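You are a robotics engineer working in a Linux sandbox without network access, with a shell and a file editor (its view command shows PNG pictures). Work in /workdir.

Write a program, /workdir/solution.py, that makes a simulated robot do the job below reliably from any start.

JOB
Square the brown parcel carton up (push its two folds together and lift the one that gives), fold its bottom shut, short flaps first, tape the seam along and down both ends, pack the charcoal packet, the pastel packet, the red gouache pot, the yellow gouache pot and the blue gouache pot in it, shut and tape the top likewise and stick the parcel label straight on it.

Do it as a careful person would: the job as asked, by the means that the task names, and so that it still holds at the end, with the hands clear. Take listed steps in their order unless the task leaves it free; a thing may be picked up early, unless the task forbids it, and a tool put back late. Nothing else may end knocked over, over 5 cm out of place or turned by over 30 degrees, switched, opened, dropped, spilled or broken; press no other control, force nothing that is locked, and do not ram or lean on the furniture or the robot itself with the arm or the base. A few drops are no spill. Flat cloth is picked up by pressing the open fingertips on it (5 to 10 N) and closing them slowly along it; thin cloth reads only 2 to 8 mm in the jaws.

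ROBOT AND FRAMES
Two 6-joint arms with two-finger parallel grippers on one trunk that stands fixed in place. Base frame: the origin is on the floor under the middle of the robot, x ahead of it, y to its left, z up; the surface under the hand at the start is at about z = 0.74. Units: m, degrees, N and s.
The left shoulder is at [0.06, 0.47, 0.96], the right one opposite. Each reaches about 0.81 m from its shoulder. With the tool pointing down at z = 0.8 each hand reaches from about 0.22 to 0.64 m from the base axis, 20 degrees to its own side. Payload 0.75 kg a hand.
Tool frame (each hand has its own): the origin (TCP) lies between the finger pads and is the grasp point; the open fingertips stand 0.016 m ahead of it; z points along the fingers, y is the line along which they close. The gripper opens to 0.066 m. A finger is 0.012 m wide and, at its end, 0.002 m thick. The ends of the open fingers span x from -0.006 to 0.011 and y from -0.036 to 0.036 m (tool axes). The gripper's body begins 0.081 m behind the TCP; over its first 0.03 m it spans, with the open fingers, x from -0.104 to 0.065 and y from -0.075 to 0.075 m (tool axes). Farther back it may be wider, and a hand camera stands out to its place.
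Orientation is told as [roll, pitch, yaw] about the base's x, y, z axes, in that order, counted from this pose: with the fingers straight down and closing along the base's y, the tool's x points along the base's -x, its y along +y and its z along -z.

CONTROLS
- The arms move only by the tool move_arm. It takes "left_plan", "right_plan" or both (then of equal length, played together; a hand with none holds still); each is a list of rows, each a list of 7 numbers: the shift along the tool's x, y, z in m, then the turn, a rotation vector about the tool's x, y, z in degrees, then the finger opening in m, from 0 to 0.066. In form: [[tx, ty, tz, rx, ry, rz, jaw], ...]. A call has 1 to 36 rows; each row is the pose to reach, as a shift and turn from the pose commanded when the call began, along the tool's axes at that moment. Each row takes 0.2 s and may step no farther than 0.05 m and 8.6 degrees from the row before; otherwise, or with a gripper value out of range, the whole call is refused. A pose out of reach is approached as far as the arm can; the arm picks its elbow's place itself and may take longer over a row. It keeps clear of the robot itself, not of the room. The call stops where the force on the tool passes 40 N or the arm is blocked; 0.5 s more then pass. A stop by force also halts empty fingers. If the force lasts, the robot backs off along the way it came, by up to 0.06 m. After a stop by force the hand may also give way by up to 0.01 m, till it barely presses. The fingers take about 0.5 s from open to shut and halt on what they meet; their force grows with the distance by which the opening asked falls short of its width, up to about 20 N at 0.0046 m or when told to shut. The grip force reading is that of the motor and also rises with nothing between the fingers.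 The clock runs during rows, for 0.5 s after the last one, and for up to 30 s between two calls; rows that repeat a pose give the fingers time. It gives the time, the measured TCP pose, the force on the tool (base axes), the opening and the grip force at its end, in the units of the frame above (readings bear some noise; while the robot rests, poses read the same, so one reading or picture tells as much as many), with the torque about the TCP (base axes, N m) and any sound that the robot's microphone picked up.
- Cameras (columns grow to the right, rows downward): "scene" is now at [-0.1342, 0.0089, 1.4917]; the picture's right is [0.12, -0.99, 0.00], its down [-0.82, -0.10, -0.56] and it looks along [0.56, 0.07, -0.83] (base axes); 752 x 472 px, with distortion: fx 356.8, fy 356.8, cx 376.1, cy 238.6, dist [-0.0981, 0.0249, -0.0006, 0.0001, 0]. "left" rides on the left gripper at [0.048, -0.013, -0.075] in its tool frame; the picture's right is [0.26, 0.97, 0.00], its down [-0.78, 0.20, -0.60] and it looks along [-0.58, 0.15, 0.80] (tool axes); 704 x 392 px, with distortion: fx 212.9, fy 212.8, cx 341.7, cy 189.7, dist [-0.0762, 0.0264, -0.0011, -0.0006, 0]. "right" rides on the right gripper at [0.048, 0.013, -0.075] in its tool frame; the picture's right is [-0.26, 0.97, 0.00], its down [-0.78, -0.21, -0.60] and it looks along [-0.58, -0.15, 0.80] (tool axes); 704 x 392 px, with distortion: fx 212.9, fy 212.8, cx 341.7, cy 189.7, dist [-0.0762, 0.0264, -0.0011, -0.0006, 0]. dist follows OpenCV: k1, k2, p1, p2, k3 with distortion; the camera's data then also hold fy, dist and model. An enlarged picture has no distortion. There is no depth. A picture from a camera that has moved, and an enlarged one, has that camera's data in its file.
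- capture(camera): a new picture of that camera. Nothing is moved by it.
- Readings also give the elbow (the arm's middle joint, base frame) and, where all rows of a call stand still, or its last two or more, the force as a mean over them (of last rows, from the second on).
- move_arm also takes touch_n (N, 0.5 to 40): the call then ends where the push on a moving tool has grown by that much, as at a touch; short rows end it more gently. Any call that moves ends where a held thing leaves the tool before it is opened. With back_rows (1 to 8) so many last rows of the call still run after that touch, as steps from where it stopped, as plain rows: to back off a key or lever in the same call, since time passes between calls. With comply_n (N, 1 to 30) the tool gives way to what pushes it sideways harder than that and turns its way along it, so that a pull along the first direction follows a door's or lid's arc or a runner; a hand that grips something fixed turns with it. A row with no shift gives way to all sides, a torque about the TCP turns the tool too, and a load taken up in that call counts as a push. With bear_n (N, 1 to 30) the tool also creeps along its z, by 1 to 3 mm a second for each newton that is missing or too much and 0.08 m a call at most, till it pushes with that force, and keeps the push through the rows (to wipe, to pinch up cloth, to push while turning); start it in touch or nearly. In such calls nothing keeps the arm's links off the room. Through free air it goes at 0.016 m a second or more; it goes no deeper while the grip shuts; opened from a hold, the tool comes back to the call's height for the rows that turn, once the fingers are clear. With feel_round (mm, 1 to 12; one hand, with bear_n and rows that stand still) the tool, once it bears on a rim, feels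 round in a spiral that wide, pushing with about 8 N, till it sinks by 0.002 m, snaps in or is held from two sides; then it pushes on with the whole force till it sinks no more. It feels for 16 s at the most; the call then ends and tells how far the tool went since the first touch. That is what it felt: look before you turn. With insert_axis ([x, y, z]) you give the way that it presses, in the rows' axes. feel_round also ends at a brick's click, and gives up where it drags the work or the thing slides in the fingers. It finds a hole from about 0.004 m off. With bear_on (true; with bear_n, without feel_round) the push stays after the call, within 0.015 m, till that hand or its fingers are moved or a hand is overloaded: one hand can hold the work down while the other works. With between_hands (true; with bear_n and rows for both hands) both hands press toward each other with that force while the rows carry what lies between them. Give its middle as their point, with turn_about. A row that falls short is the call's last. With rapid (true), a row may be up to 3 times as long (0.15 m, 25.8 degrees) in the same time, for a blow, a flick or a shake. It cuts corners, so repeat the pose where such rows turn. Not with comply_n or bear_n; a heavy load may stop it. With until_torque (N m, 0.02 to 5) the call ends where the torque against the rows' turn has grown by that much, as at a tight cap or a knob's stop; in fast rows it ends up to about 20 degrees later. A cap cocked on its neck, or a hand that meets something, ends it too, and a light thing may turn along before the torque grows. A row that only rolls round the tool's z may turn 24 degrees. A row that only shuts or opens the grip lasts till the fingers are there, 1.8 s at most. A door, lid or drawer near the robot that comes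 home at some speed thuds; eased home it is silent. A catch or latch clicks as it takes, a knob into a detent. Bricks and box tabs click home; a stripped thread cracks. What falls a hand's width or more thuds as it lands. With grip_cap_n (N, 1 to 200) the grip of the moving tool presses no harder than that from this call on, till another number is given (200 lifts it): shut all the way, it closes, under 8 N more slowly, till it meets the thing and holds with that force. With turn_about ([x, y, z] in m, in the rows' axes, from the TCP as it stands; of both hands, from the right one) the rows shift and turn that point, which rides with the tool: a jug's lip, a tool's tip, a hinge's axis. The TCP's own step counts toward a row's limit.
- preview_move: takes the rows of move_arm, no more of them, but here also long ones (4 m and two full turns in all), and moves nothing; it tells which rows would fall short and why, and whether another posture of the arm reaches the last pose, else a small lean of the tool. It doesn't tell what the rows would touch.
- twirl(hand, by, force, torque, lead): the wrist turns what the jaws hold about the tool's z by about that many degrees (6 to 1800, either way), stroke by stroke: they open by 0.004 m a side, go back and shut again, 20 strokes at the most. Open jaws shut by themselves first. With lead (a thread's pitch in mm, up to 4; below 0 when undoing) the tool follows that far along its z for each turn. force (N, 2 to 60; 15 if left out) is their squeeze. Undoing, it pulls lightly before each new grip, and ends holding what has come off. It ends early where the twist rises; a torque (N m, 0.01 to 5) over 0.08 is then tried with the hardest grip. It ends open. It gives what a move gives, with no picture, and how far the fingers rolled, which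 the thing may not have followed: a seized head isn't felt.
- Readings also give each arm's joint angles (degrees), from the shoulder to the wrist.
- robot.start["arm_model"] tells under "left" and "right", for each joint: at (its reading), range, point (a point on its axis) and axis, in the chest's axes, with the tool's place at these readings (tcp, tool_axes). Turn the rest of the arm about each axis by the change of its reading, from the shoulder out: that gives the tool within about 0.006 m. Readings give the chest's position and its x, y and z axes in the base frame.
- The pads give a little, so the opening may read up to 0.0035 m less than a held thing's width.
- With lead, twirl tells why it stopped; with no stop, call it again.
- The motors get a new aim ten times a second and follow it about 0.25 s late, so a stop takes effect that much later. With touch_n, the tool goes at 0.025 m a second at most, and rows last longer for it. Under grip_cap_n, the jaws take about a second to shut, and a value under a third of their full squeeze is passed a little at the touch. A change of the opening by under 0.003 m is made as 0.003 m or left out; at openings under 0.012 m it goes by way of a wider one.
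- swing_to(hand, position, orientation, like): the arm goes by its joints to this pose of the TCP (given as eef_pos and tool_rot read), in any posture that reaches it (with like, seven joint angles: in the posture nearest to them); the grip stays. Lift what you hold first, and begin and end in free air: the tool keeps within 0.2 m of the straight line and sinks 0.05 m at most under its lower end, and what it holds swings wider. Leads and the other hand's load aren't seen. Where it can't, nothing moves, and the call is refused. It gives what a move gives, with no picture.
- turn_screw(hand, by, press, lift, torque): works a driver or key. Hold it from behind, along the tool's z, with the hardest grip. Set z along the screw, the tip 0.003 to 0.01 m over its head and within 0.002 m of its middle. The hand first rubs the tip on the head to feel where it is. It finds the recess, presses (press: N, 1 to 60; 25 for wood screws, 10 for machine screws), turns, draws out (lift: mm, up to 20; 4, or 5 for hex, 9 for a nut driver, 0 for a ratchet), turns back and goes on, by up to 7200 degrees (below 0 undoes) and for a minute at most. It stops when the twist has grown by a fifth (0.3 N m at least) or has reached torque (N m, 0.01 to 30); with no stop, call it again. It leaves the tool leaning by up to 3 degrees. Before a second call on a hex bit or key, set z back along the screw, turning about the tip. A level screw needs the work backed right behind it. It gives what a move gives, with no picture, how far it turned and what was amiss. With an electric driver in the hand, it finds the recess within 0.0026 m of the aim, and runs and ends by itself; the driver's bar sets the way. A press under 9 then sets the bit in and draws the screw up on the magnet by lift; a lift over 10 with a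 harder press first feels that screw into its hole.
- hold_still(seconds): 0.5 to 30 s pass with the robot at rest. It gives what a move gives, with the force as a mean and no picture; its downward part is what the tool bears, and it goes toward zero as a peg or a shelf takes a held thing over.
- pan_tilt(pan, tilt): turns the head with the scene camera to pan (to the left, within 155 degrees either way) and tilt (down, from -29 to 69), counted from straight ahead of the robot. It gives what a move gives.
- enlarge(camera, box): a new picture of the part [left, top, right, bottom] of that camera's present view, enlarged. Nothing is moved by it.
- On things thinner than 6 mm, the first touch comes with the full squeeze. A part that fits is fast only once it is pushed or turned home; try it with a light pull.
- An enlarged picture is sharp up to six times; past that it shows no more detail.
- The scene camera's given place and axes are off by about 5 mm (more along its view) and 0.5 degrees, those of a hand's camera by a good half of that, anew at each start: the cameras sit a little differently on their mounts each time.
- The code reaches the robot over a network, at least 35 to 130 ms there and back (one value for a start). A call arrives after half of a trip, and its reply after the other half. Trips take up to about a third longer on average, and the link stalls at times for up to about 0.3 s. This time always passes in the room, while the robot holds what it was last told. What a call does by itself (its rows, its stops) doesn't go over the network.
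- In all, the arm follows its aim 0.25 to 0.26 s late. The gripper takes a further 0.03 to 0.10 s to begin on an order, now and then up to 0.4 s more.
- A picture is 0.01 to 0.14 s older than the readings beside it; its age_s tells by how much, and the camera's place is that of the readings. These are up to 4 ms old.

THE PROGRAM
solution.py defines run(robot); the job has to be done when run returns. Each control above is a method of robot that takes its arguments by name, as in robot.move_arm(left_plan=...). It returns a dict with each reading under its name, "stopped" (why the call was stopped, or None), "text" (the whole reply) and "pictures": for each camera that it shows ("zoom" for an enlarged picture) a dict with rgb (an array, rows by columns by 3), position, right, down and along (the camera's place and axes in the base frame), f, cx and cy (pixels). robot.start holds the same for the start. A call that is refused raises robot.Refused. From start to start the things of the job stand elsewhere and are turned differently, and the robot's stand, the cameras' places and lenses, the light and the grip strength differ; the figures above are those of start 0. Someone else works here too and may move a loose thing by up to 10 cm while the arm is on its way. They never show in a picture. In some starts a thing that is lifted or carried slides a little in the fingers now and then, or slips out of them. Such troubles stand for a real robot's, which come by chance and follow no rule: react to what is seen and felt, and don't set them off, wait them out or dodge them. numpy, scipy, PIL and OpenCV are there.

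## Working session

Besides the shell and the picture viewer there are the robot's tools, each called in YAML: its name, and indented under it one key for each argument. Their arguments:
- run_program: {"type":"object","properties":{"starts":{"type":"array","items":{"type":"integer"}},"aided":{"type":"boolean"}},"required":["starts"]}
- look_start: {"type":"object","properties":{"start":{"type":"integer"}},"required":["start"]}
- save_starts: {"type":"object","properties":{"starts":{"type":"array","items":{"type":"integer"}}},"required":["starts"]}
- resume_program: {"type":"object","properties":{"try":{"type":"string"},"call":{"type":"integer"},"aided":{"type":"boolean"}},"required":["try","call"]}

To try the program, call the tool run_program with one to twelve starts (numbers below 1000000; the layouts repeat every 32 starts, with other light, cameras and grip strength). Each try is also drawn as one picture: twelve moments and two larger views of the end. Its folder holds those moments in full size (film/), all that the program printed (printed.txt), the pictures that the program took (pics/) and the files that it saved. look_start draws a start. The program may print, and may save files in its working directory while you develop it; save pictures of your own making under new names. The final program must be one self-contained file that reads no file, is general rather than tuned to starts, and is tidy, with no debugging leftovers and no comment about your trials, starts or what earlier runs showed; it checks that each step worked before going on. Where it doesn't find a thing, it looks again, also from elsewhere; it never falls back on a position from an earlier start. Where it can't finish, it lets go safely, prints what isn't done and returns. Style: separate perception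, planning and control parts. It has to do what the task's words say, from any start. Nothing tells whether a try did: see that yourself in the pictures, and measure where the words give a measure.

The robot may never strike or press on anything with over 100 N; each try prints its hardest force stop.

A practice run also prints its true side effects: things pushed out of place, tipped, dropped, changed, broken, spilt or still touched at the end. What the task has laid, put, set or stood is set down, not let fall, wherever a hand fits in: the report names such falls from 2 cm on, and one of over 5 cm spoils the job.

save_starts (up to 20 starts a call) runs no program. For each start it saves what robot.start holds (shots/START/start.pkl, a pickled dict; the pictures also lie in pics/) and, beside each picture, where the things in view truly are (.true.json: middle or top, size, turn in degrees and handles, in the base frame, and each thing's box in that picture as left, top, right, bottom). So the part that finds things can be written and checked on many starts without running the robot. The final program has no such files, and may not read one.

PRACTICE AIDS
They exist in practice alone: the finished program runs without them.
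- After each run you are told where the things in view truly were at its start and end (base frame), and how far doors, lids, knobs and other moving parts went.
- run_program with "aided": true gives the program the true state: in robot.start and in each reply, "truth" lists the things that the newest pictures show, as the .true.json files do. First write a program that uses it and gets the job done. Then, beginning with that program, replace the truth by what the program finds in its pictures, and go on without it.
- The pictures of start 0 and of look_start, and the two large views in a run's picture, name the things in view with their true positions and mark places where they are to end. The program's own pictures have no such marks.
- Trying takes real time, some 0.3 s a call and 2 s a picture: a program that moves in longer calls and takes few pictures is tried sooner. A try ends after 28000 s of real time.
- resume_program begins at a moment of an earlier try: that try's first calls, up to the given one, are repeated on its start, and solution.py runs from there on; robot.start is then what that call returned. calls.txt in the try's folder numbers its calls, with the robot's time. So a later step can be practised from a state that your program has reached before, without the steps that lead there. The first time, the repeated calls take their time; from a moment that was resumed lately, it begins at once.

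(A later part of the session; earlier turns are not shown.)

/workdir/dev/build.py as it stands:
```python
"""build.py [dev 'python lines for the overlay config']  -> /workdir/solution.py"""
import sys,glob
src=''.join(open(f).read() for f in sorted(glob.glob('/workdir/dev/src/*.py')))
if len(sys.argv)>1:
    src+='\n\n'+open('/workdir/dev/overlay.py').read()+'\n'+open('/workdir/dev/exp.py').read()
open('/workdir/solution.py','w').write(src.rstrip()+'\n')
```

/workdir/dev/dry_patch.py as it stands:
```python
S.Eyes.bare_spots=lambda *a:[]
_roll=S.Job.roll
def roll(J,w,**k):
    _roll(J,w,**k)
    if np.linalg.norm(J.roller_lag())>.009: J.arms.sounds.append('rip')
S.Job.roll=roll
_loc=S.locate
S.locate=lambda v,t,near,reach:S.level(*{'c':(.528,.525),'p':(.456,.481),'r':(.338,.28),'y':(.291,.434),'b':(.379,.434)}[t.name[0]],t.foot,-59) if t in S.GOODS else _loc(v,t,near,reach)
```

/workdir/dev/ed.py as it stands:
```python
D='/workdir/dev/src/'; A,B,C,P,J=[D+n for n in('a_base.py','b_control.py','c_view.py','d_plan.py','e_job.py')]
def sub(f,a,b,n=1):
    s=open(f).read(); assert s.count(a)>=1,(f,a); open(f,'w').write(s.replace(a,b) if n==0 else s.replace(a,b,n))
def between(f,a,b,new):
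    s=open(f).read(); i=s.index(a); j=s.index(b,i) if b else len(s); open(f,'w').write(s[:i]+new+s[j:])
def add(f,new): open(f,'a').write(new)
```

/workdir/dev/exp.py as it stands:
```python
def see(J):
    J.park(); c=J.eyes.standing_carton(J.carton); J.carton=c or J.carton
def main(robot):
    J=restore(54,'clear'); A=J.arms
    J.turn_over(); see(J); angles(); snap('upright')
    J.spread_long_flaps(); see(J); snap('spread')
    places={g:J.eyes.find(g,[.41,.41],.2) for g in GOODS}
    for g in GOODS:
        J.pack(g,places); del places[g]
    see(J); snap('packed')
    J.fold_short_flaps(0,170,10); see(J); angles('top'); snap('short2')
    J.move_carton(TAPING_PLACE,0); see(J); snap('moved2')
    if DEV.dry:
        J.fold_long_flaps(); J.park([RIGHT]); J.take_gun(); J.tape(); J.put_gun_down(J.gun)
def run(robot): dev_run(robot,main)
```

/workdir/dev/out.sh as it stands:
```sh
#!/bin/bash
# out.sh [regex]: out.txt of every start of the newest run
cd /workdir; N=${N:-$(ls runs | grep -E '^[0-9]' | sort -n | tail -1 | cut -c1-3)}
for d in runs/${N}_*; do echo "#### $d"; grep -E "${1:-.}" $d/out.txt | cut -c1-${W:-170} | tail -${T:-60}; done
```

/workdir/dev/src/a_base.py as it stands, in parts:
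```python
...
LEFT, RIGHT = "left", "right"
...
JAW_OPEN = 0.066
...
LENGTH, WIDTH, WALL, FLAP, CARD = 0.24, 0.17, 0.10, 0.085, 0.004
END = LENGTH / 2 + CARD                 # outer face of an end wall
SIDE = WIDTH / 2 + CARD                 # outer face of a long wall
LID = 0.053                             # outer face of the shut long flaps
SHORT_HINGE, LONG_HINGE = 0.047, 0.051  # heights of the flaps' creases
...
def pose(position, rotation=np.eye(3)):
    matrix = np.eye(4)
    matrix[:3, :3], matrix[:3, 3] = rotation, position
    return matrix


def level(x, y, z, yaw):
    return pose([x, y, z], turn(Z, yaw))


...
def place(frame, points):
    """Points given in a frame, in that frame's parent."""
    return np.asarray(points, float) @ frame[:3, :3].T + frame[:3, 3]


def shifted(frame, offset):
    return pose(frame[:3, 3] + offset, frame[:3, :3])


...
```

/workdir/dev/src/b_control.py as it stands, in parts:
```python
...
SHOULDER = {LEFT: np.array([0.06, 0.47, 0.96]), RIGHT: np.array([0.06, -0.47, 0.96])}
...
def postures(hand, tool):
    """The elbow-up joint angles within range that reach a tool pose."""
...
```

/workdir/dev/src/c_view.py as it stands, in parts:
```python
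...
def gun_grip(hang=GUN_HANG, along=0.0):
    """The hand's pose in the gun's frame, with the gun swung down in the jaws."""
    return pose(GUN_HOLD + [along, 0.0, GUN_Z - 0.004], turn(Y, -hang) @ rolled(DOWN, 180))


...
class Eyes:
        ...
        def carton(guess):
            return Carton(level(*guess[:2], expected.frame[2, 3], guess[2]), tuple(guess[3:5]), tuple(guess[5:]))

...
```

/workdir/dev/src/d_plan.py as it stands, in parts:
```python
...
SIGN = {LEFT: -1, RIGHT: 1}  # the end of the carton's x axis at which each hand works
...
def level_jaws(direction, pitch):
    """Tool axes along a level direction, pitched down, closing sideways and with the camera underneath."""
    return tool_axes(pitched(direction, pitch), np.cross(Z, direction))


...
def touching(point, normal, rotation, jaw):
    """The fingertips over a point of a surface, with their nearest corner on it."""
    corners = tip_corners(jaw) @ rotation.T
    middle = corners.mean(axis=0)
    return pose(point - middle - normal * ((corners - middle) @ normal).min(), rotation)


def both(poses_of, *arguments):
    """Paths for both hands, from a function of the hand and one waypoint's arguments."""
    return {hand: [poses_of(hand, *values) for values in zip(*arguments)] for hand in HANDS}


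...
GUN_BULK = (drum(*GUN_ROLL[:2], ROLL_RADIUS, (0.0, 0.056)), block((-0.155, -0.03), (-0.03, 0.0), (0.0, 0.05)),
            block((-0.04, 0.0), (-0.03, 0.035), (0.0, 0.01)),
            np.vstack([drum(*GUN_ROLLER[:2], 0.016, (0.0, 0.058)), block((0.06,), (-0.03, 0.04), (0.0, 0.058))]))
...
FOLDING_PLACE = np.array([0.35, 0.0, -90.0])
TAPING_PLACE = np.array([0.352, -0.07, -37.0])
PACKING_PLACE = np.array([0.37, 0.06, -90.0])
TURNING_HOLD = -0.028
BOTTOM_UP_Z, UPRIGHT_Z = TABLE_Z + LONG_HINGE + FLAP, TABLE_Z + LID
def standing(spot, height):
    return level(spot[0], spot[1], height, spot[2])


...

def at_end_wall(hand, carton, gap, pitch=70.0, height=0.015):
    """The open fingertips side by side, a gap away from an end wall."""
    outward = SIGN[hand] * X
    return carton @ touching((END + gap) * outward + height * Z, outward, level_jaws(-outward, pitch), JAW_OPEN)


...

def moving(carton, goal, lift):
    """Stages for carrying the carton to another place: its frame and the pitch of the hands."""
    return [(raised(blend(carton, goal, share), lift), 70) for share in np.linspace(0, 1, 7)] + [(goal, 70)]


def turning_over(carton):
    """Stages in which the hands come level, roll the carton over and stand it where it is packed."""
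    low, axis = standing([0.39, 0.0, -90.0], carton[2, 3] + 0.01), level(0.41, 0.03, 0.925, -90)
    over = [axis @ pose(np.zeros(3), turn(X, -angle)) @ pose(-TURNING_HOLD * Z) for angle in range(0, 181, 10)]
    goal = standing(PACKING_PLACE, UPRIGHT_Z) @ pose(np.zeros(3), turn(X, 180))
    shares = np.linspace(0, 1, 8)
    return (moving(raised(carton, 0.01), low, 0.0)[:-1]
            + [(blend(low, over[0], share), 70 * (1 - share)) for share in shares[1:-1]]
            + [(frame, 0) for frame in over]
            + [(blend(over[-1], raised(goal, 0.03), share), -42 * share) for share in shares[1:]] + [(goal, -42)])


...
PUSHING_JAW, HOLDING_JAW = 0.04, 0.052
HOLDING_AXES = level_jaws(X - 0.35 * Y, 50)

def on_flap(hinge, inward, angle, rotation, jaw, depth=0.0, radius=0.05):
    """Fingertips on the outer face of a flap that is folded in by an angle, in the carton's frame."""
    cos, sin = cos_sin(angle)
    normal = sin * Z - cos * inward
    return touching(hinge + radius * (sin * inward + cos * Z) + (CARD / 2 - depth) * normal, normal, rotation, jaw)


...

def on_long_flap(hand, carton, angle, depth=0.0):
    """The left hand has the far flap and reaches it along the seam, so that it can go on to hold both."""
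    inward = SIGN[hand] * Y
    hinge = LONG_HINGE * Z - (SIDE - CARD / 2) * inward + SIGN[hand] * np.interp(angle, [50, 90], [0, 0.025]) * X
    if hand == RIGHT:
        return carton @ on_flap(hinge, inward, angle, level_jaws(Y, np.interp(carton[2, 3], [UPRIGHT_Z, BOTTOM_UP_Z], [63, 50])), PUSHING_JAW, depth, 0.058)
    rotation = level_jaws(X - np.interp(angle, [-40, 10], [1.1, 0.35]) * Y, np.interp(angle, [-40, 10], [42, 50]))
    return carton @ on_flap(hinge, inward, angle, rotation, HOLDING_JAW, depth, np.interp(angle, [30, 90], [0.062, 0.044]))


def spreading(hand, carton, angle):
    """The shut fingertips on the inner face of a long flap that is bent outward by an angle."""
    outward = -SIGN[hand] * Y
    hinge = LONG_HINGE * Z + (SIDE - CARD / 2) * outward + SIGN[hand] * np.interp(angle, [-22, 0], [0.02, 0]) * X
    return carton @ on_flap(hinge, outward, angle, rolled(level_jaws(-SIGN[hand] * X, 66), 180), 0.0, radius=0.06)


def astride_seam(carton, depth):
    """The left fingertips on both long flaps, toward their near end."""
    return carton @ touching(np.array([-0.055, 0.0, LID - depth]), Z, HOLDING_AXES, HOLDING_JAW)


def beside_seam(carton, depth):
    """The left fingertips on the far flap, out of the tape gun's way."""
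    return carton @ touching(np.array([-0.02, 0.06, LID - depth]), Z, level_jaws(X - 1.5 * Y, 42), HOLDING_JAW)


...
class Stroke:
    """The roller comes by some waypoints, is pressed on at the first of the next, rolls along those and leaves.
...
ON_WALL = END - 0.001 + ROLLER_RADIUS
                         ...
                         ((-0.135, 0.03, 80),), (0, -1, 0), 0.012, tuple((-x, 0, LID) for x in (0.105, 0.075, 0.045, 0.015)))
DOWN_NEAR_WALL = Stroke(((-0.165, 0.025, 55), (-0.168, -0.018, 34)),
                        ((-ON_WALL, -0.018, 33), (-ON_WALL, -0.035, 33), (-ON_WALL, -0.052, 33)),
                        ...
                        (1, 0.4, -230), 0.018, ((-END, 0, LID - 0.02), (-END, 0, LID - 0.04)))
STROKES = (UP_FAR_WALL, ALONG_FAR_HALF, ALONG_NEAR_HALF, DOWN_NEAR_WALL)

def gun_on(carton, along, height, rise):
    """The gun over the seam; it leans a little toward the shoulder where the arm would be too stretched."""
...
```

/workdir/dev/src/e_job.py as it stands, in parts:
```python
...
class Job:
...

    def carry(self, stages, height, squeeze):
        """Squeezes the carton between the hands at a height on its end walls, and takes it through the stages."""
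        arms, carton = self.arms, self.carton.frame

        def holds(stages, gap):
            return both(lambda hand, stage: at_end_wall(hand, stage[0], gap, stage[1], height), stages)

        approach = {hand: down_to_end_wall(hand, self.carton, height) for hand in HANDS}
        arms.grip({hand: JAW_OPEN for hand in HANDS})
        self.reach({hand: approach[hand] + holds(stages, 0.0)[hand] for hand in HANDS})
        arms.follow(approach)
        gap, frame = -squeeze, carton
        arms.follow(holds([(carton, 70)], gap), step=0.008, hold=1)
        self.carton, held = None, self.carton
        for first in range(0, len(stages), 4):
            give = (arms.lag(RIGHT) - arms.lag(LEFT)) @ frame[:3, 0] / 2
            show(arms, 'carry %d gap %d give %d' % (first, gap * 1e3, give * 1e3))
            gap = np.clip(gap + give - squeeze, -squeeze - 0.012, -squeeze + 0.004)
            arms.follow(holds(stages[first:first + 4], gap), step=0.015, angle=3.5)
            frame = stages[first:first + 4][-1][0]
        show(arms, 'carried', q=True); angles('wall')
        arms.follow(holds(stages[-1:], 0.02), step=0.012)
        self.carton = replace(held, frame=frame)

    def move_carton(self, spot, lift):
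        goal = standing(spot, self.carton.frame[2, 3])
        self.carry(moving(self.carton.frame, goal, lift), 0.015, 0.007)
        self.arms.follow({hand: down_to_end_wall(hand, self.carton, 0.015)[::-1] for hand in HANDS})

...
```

```bash
cd /workdir/dev; python3 - <<'E'
from ed import *
sub(P,"TURNING_HOLD = -0.028","MOVING_HOLD, TURNING_HOLD = np.array([0.0, 0.0, 0.015]), np.array([0.0, -0.02, -0.028])")
between(P,'def at_end_wall','def moving','''def at_end_wall(hand, carton, hold, gap, pitch=70.0):
    """The open fingertips side by side, a gap away from the given place on an end wall."""
    outward = SIGN[hand] * X
    return carton @ touching((END + gap) * outward + hold, outward, level_jaws(-outward, pitch), JAW_OPEN)


def down_to_end_wall(hand, carton, hold):
    """From the side of the hand's shoulder, with the hand's body above the long flaps."""
    height, pitch = (0.01, 76) if hold is TURNING_HOLD else (0.085, 85)
    above = at_end_wall(hand, carton, [0.0, hold[1], height], 0.025, pitch)
    nearer = carton[:3, 1] * np.sign((SHOULDER[hand] - carton[:3, 3]) @ carton[:3, 1])
    return [shifted(above, 0.06 * nearer + 0.04 * Z), above, at_end_wall(hand, carton, hold, 0.014, 73)]


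''')
sub(P,"pose(-TURNING_HOLD * Z)","pose(-TURNING_HOLD)")
sub(P,"level(0.41, 0.03, 0.925, -90)","level(0.40, 0.03, 0.925, -90)")
sub(J,"def carry(self, stages, height, squeeze):","def carry(self, stages, hold, squeeze):")
sub(J,"at a height on its end walls","at a place on its end walls")
sub(J,"at_end_wall(hand, stage[0], gap, stage[1], height)","at_end_wall(hand, stage[0], hold, gap, stage[1])")
sub(J,"down_to_end_wall(hand, self.carton, height) for","down_to_end_wall(hand, carton, hold) for")
sub(J,"down_to_end_wall(hand, self.carton, 0.015)","down_to_end_wall(hand, goal, MOVING_HOLD)")
sub(J,"goal, lift), 0.015, 0.007)","goal, lift), MOVING_HOLD, 0.007)")
between(P,'def on_long_flap','def spreading','''def on_long_flap(hand, carton, angle, depth=0.0):
    """The left hand has the far flap and reaches it along the seam, so that it can go on to hold both."""
    inward = SIGN[hand] * Y
    hinge = LONG_HINGE * Z - (SIDE - CARD / 2) * inward
    if hand == RIGHT:
        return carton @ on_flap(hinge + np.interp(angle, [50, 90], [-0.012, 0.025]) * X, inward, angle,
                                level_jaws(Y - 0.4 * X, 53), PUSHING_JAW, depth, 0.058)
    rotation = level_jaws(X - np.interp(angle, [-40, 10], [1.1, 0.35]) * Y, np.interp(angle, [-40, 10], [42, 50]))
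    return carton @ on_flap(hinge + np.interp(angle, [-40, 10, 50, 90], [0.015, 0, 0, -0.025]) * X, inward, angle,
                            rotation, HOLDING_JAW, depth, np.interp(angle, [30, 90], [0.062, 0.044]))


''')
between(P,'DOWN_NEAR_WALL = ','STROKES = ','''DOWN_NEAR_WALL = Stroke(((-0.165, 0.025, 55), (-0.168, -0.012, 35)),
                        ((-ON_WALL, -0.014, 34), (-ON_WALL, -0.029, 34), (-ON_WALL, -0.042, 34), (-ON_WALL, -0.042, 48)),
                        ((-0.16, -0.03, 52), (-0.165, 0.035, 60)),
                        (1, 0.5, -230), 0.018, ((-END, 0, LID - 0.018), (-END, 0, LID - 0.04)))
''')
E
python3 - <<'E'
from ds import *
for z in (BOTTOM_UP_Z,UPRIGHT_Z):
  C=standing(TAPING_PLACE+[.012,.004,4],z)
  print([ '%d/%d/%d'%tuple(min(postures(LEFT,T),key=lambda q:abs(q[3]))[2:5]) for T in(on_long_flap(LEFT,C,-46),on_long_flap(LEFT,C,0),astride_seam(C,.016))])
  for d,p in ((1.5,42),(1.5,55),(1.0,45),(1.0,52),(2.5,45)):
    T=C@touching(np.array([-0.02,0.06,LID-.016]),Z,level_jaws(X-d*Y,p),HOLDING_JAW); print(round(z,2),d,p,min(postures(LEFT,T),key=lambda q:abs(q[3]))[2:5].round())
E
cd ..; python3 dev/build.py dev && python3 dev/dry.py | grep -v 'over deck z 0.84'
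```

```text
['87/50/43', '87/14/35', '94/-20/25']
0.88 1.5 42 [92. 57. 39.]
0.88 1.5 55 [82. 31. 47.]
0.88 1.0 45 [95. 46. 29.]
0.88 1.0 52 [89. 30. 36.]
0.88 2.5 45 [83. 50. 52.]
['92/63/36', '95/22/22', '99/-37/14']
0.79 1.5 42 [96. 72. 33.]
0.79 1.5 55 [87. 39. 37.]
0.79 1.0 45 [99. 69. 22.]
0.79 1.0 52 [94. 42. 26.]
0.79 2.5 45 [87. 58. 45.]
   ! left glides 20 mm from carton in carry:1530 self.reach({hand: approach[hand] + holds(stages, 0.0)[hand] 
   ! right glides 20 mm from carton in carry:1530 self.reach({hand: approach[hand] + holds(stages, 0.0)[hand] 
   ! right q3min 46 in carry:1531 arms.follow(approach)
== upright @245 t=509.0
== spread @253 t=509.0
== packed @314 t=509.0
== short2 @323 t=509.0
== moved2 @336 t=509.0
   ! left glides 16 mm from carton in fold_long_flaps:1593 self.reach(paths)
   ! right glides 18 mm from carton in take_gun:1650 return self.move_gun(way_to_seam(self.gun, carton))
   ! left jump 31 in tape:1705 arms.follow({LEFT: [astride_seam(carton, -0.02), beside_seam
   ! right q3min 49 in tape:1709 if not self.stroke(stroke, shift):
   ! gun over deck z 0.824 in tape:1709 if not self.stroke(stroke, shift):
   ! right glides 18 mm from carton in tape:1711 self.roll([(0.0, 0.05, 90)] * (stroke is DOWN_NEAR_WALL) + [
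   ! right glides 16 mm from carton in tape:1712 self.move_gun([beyond_carton(carton)])
   ! right glides 18 mm from carton in put_gun_down:1725 self.move_gun([beyond] + swung(beyond, high))
 t 421
```

```bash
cd /workdir/dev; python3 - <<'E'
from ds import *
for spot in ([.364,-.066,-33],[.375,-.07,-33],[.385,-.08,-36]):
  C=standing(spot,UPRIGHT_Z); o=[]
  for w in ((-.168,-.022,37),(-.15,-.03,36),(-.137,-.055,37),(-.137,-.055,52),(-.16,-.04,54)):
    G=gun_on(C,*w); r=[]
    for i,b in enumerate(GUN_BULK):
        P=place(G,np.vstack([(b[:,None]*t+b[None]*(1-t)).reshape(-1,3) for t in(.5,.3,.15,0)])); d=np.hypot(np.maximum(P[:,0]-.185,0),np.maximum(P[:,2]-.833,0)); r.append(d.min())
    o.append('%d:%d'%(np.argmin(r),min(r)*1e3))
  print(spot,o,[int(min(postures(RIGHT,gun_on(C,*w)@gun_grip()),key=lambda q:abs(q[3]))[2]) for w in((.168,-.04,117),(.165,.035,105))],int(postures(RIGHT,at_end_wall(RIGHT,C,MOVING_HOLD,.014,73))[0][2]))
E
```

```text
[0.364, -0.066, -33] ['3:3', '3:13', '3:13', '3:26', '3:11'] [53, 56] 55
[0.375, -0.07, -33] ['3:12', '3:22', '0:18', '3:36', '3:22'] [48, 52] 52
[0.385, -0.08, -36] ['3:26', '3:35', '0:25', '0:46', '3:35'] [52, 56] 55
```

```bash
cd /workdir/dev; python3 - <<'E'
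from ed import *
sub(P,"TAPING_PLACE = np.array([0.352, -0.07, -37.0])","BOTTOM_TAPING_PLACE, TOP_TAPING_PLACE = np.array([0.355, -0.07, -38.0]), np.array([0.374, -0.075, -37.0])")
sub(P,"(-0.168, -0.012, 35))","(-0.163, -0.006, 37))")
sub(P,"HOLDING_AXES = level_jaws(X - 0.35 * Y, 50)","HOLDING_AXES = level_jaws(X - 0.35 * Y, 53)")
sub(P,"[-40, 10], [42, 50]","[-40, 10], [42, 53]")
sub(P,"level_jaws(X - 1.5 * Y, 42)","level_jaws(X - 1.5 * Y, 47)")
sub('exp.py','J.move_carton(TAPING_PLACE','J.move_carton(TOP_TAPING_PLACE')
E
cd ..; python3 dev/build.py dev && python3 dev/dry.py | grep -v 'over deck z 0.84'| grep -v glides
```

```text
   ! right q3min 46 in carry:1531 arms.follow(approach)
== upright @245 t=509.0
== spread @253 t=509.0
== packed @314 t=509.0
== short2 @323 t=509.0
== moved2 @336 t=509.0
   ! hands 17 mm apart in fold_long_flaps:1594 arms.follow(paths, step=0.015)
   ! hands 14 mm apart in fold_long_flaps:1598 arms.follow({LEFT: [on_long_flap(LEFT, carton, 90, 0.008), a
 t 421
```

resume_program:
  try: "054_start5"
  call: 225
  aided: true

```text
start 5: the program ran to its end; ended at 566 s after 21 calls; force stops 0; side effects: none; picture: runs/055_start5/film.png
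truly, at the start (base frame, m): charcoal packet middle [0.528, 0.525, 0.76], turned -59.0 degrees; brown parcel carton inside top [0.344, 0.167, 0.828], turned -107.0 degrees; pastel packet middle [0.456, 0.481, 0.759], turned -59.0 degrees; red gouache pot middle [0.338, 0.357, 0.774], turned -59.0 degrees; yellow gouache pot middle [0.291, 0.434, 0.774], turned -59.0 degrees; blue gouache pot middle [0.379, 0.434, 0.774], turned -59.0 degrees; parcel label middle [0.418, -0.401, 0.815], turned -92.0 degrees; brown parcel carton back bottom flap middle [0.248, 0.018, 0.752], turned to 0.0 degrees (shut 90.0, open 0.0); brown parcel carton back wall middle [0.338, -0.009, 0.752], turned to 178.0 degrees (shut 90.0, open 0.0); brown parcel carton back top flap middle [0.428, -0.036, 0.752], turned to 0.0 degrees (shut 90.0, open 0.0); brown parcel carton front bottom flap middle [0.297, 0.181, 0.742], turned to 0.0 degrees (shut 90.0, open 0.0); brown parcel carton left bottom flap middle [0.311, 0.213, 0.749], turned to 0.0 degrees (shut 90.0, open 0.0); brown parcel carton left wall middle [0.397, 0.187, 0.749], turned to 2.0 degrees (shut 90.0, open 0.0); brown parcel carton front top flap middle [0.477, 0.127, 0.742], turned to 0.0 degrees (shut 90.0, open 0.0); brown parcel carton left top flap middle [0.483, 0.161, 0.749], turned to 0.0 degrees (shut 90.0, open 0.0); parcel goods board middle [0.421, 0.46, 0.744], turned -59.0 degrees
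truly, at the end (base frame, m): brown parcel carton middle [0.479, 0.008, 0.792], turned -87.0 degrees; charcoal packet middle [0.528, 0.525, 0.76], turned -59.0 degrees; pastel packet middle [0.456, 0.481, 0.759], turned -59.0 degrees; red gouache pot middle [0.338, 0.357, 0.774], turned -59.0 degrees; yellow gouache pot middle [0.291, 0.434, 0.774], turned -59.0 degrees; blue gouache pot middle [0.379, 0.434, 0.774], turned -59.0 degrees; parcel label middle [0.418, -0.401, 0.815], turned -92.0 degrees; brown parcel carton left top flap middle [0.385, 0.127, 0.882], turned to 1.4 degrees (shut 90.0, open 0.0); label feeder middle [0.444, -0.402, 0.777], turned -92.0 degrees; brown parcel carton right top flap middle [0.398, -0.078, 0.861], turned to 60.3 degrees (shut 90.0, open 0.0); red tape gun middle [0.334, -0.278, 0.769], turned 8.0 degrees; brown parcel carton left wall middle [0.385, 0.128, 0.792], turned to 92.0 degrees (shut 90.0, open 0.0); brown parcel carton front top flap middle [0.478, 0.008, 0.886], turned to 0.8 degrees (shut 90.0, open 0.0); brown parcel carton back top flap middle [0.306, 0.004, 0.886], turned to 1.1 degrees (shut 90.0, open 0.0); parcel goods board middle [0.421, 0.46, 0.744], turned -59.0 degrees; brown parcel carton right wall middle [0.399, -0.115, 0.792], turned to 92.0 degrees (shut 90.0, open 0.0)
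truly, parts that move: brown parcel carton back bottom flap turns from 90 (shut) to 0 (open) degrees: 0 at the start, 0 to 90.4 on the way, 90.3 at the end; brown parcel carton back wall turns from 90 (shut) to 0 (open) degrees: 178 at the start, 87.9 to 178 on the way, 88 at the end; brown parcel carton back top flap turns from 90 (shut) to 0 (open) degrees: 0 at the start, 0 to 1.1 on the way, 1.1 at the end; brown parcel carton front bottom flap turns from 90 (shut) to 0 (open) degrees: 0 at the start, 0 to 90.3 on the way, 90.2 at the end; brown parcel carton left bottom flap turns from 90 (shut) to 0 (open) degrees: 0 at the start, 0 to 95.3 on the way, 91.6 at the end; brown parcel carton left wall turns from 90 (shut) to 0 (open) degrees: 2 at the start, 2 to 92.1 on the way, 92 at the end; brown parcel carton front top flap turns from 90 (shut) to 0 (open) degrees: 0 at the start, 0 to 2.1 on the way, 0.8 at the end; brown parcel carton left top flap turns from 90 (shut) to 0 (open) degrees: 0 at the start, 0 to 7.1 on the way, 1.4 at the end
```

```bash
cd /workdir; T=90 dev/out.sh
```

```text
#### runs/055_start5
restored 054_start5 clear 1.6
[230] carry 0 gap -10 give 10 l p[259 -23 864] e[-7  0  0] w66 | r p[ 487 -157  863] e[ 11 -11  -1] w66
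[231] carry 4 gap -9 give 10 l p[307  66 869] e[-1  4 -5] w66 | r p[ 439 -163  871] e[ 10 -14  -3] w66
[232] carry 8 gap -9 give 8 l p[379 138 877] e[ 5  9 -6] w66 | r p[ 379 -129  877] e[ 5 -9 -6] w66
[233] carry 12 gap -10 give 10 l p[398 160 912] e[ 6  9 -3] w66 | r p[ 399 -119  911] e[  8 -11  -3] w66
[234] carry 16 gap -10 give 10 l p[408 170 928] e[ 7 11  0] w66 | r p[ 410 -110  926] e[  9 -11  -1] w66
[235] carry 20 gap -9 give 9 l p[409 170 926] e[ 6 10  0] w66 | r p[ 410 -110  925] e[  8 -10  -1] w66
[236] carry 24 gap -10 give 10 l p[410 170 924] e[ 7 10 -1] w66 | r p[ 411 -110  921] e[  8 -10  -3] w66
[237] carry 28 gap -9 give 10 l p[410 171 922] e[ 8 11  0] w66 | r p[ 413 -110  921] e[ 11 -10  -2] w66
[238] carry 32 gap -9 give 10 l p[407 170 920] e[ 7 10 -2] w66 | r p[ 410 -111  920] e[ 10 -10  -2] w66
  [239] heard thud
[239] carry 36 gap -9 give 2 l p[395 182 885] e[ 1  2 -1] w66 | r p[396 -88 885] e[ 2 -3 -1] w66
[240] carried l p[390 186 829] e[0 2 0] w66 q[ 22  25 119  77  45  50] | r p[392 -60 842] e[ 2  5 13] w66 q[ 38  32 104  78  37  65]
   T bw=88 lw=92
   seen [400   8] [-87.   4.  12.  -6.   5.] 1.0 0.95 | true [392   6 792] y-87
   T bt=1 ft=0 lt=1 lw=92 rt=60 rw=92
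== upright @245 t=559.5
travel:480 < reach:1363 < spread_long_flaps:1578 < main:1839 < dev_run:1821 
ERROR Trouble('the left hand has no posture for [0.46 0.04 0.97]')
```

```bash
cd /workdir; ls; ls dev dev/src; wc -l dev/src/*; cat dev/exp.py
```

```text
dev
pics
runs
shots
solution.py
start0
dev:
__pycache__
a.png
armfit.py
b.png
build.py
c.png
deck.png
design.py
dry.py
dry_patch.py
ds.py
ed.py
exp.py
fit1.py
fit2.py
last.sh
lay.py
lg.py
lib0.py
lib1.py
m0.png
m12.png
m4.png
m8.png
mont.py
ortho.py
out.sh
overlay.py
rep.py
s1.py
src
t1.py
t2.py
t3.py
t4.py
t_things.py
tile.py
tips.py
tips2.py

dev/src:
a_base.py
b_control.py
c_view.py
d_plan.py
e_job.py
  149 dev/src/a_base.py
  349 dev/src/b_control.py
  515 dev/src/c_view.py
  331 dev/src/d_plan.py
  390 dev/src/e_job.py
 1734 total
def see(J):
    J.park(); c=J.eyes.standing_carton(J.carton); J.carton=c or J.carton
def main(robot):
    J=restore(54,'clear'); A=J.arms
    J.turn_over(); see(J); angles(); snap('upright')
    J.spread_long_flaps(); see(J); snap('spread')
    places={g:J.eyes.find(g,[.41,.41],.2) for g in GOODS}
    for g in GOODS:
        J.pack(g,places); del places[g]
    see(J); snap('packed')
    J.fold_short_flaps(0,170,10); see(J); angles('top'); snap('short2')
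    J.move_carton(TOP_TAPING_PLACE,0); see(J); snap('moved2')
    if DEV.dry:
        J.fold_long_flaps(); J.park([RIGHT]); J.take_gun(); J.tape(); J.put_gun_down(J.gun)
def run(robot): dev_run(robot,main)
```

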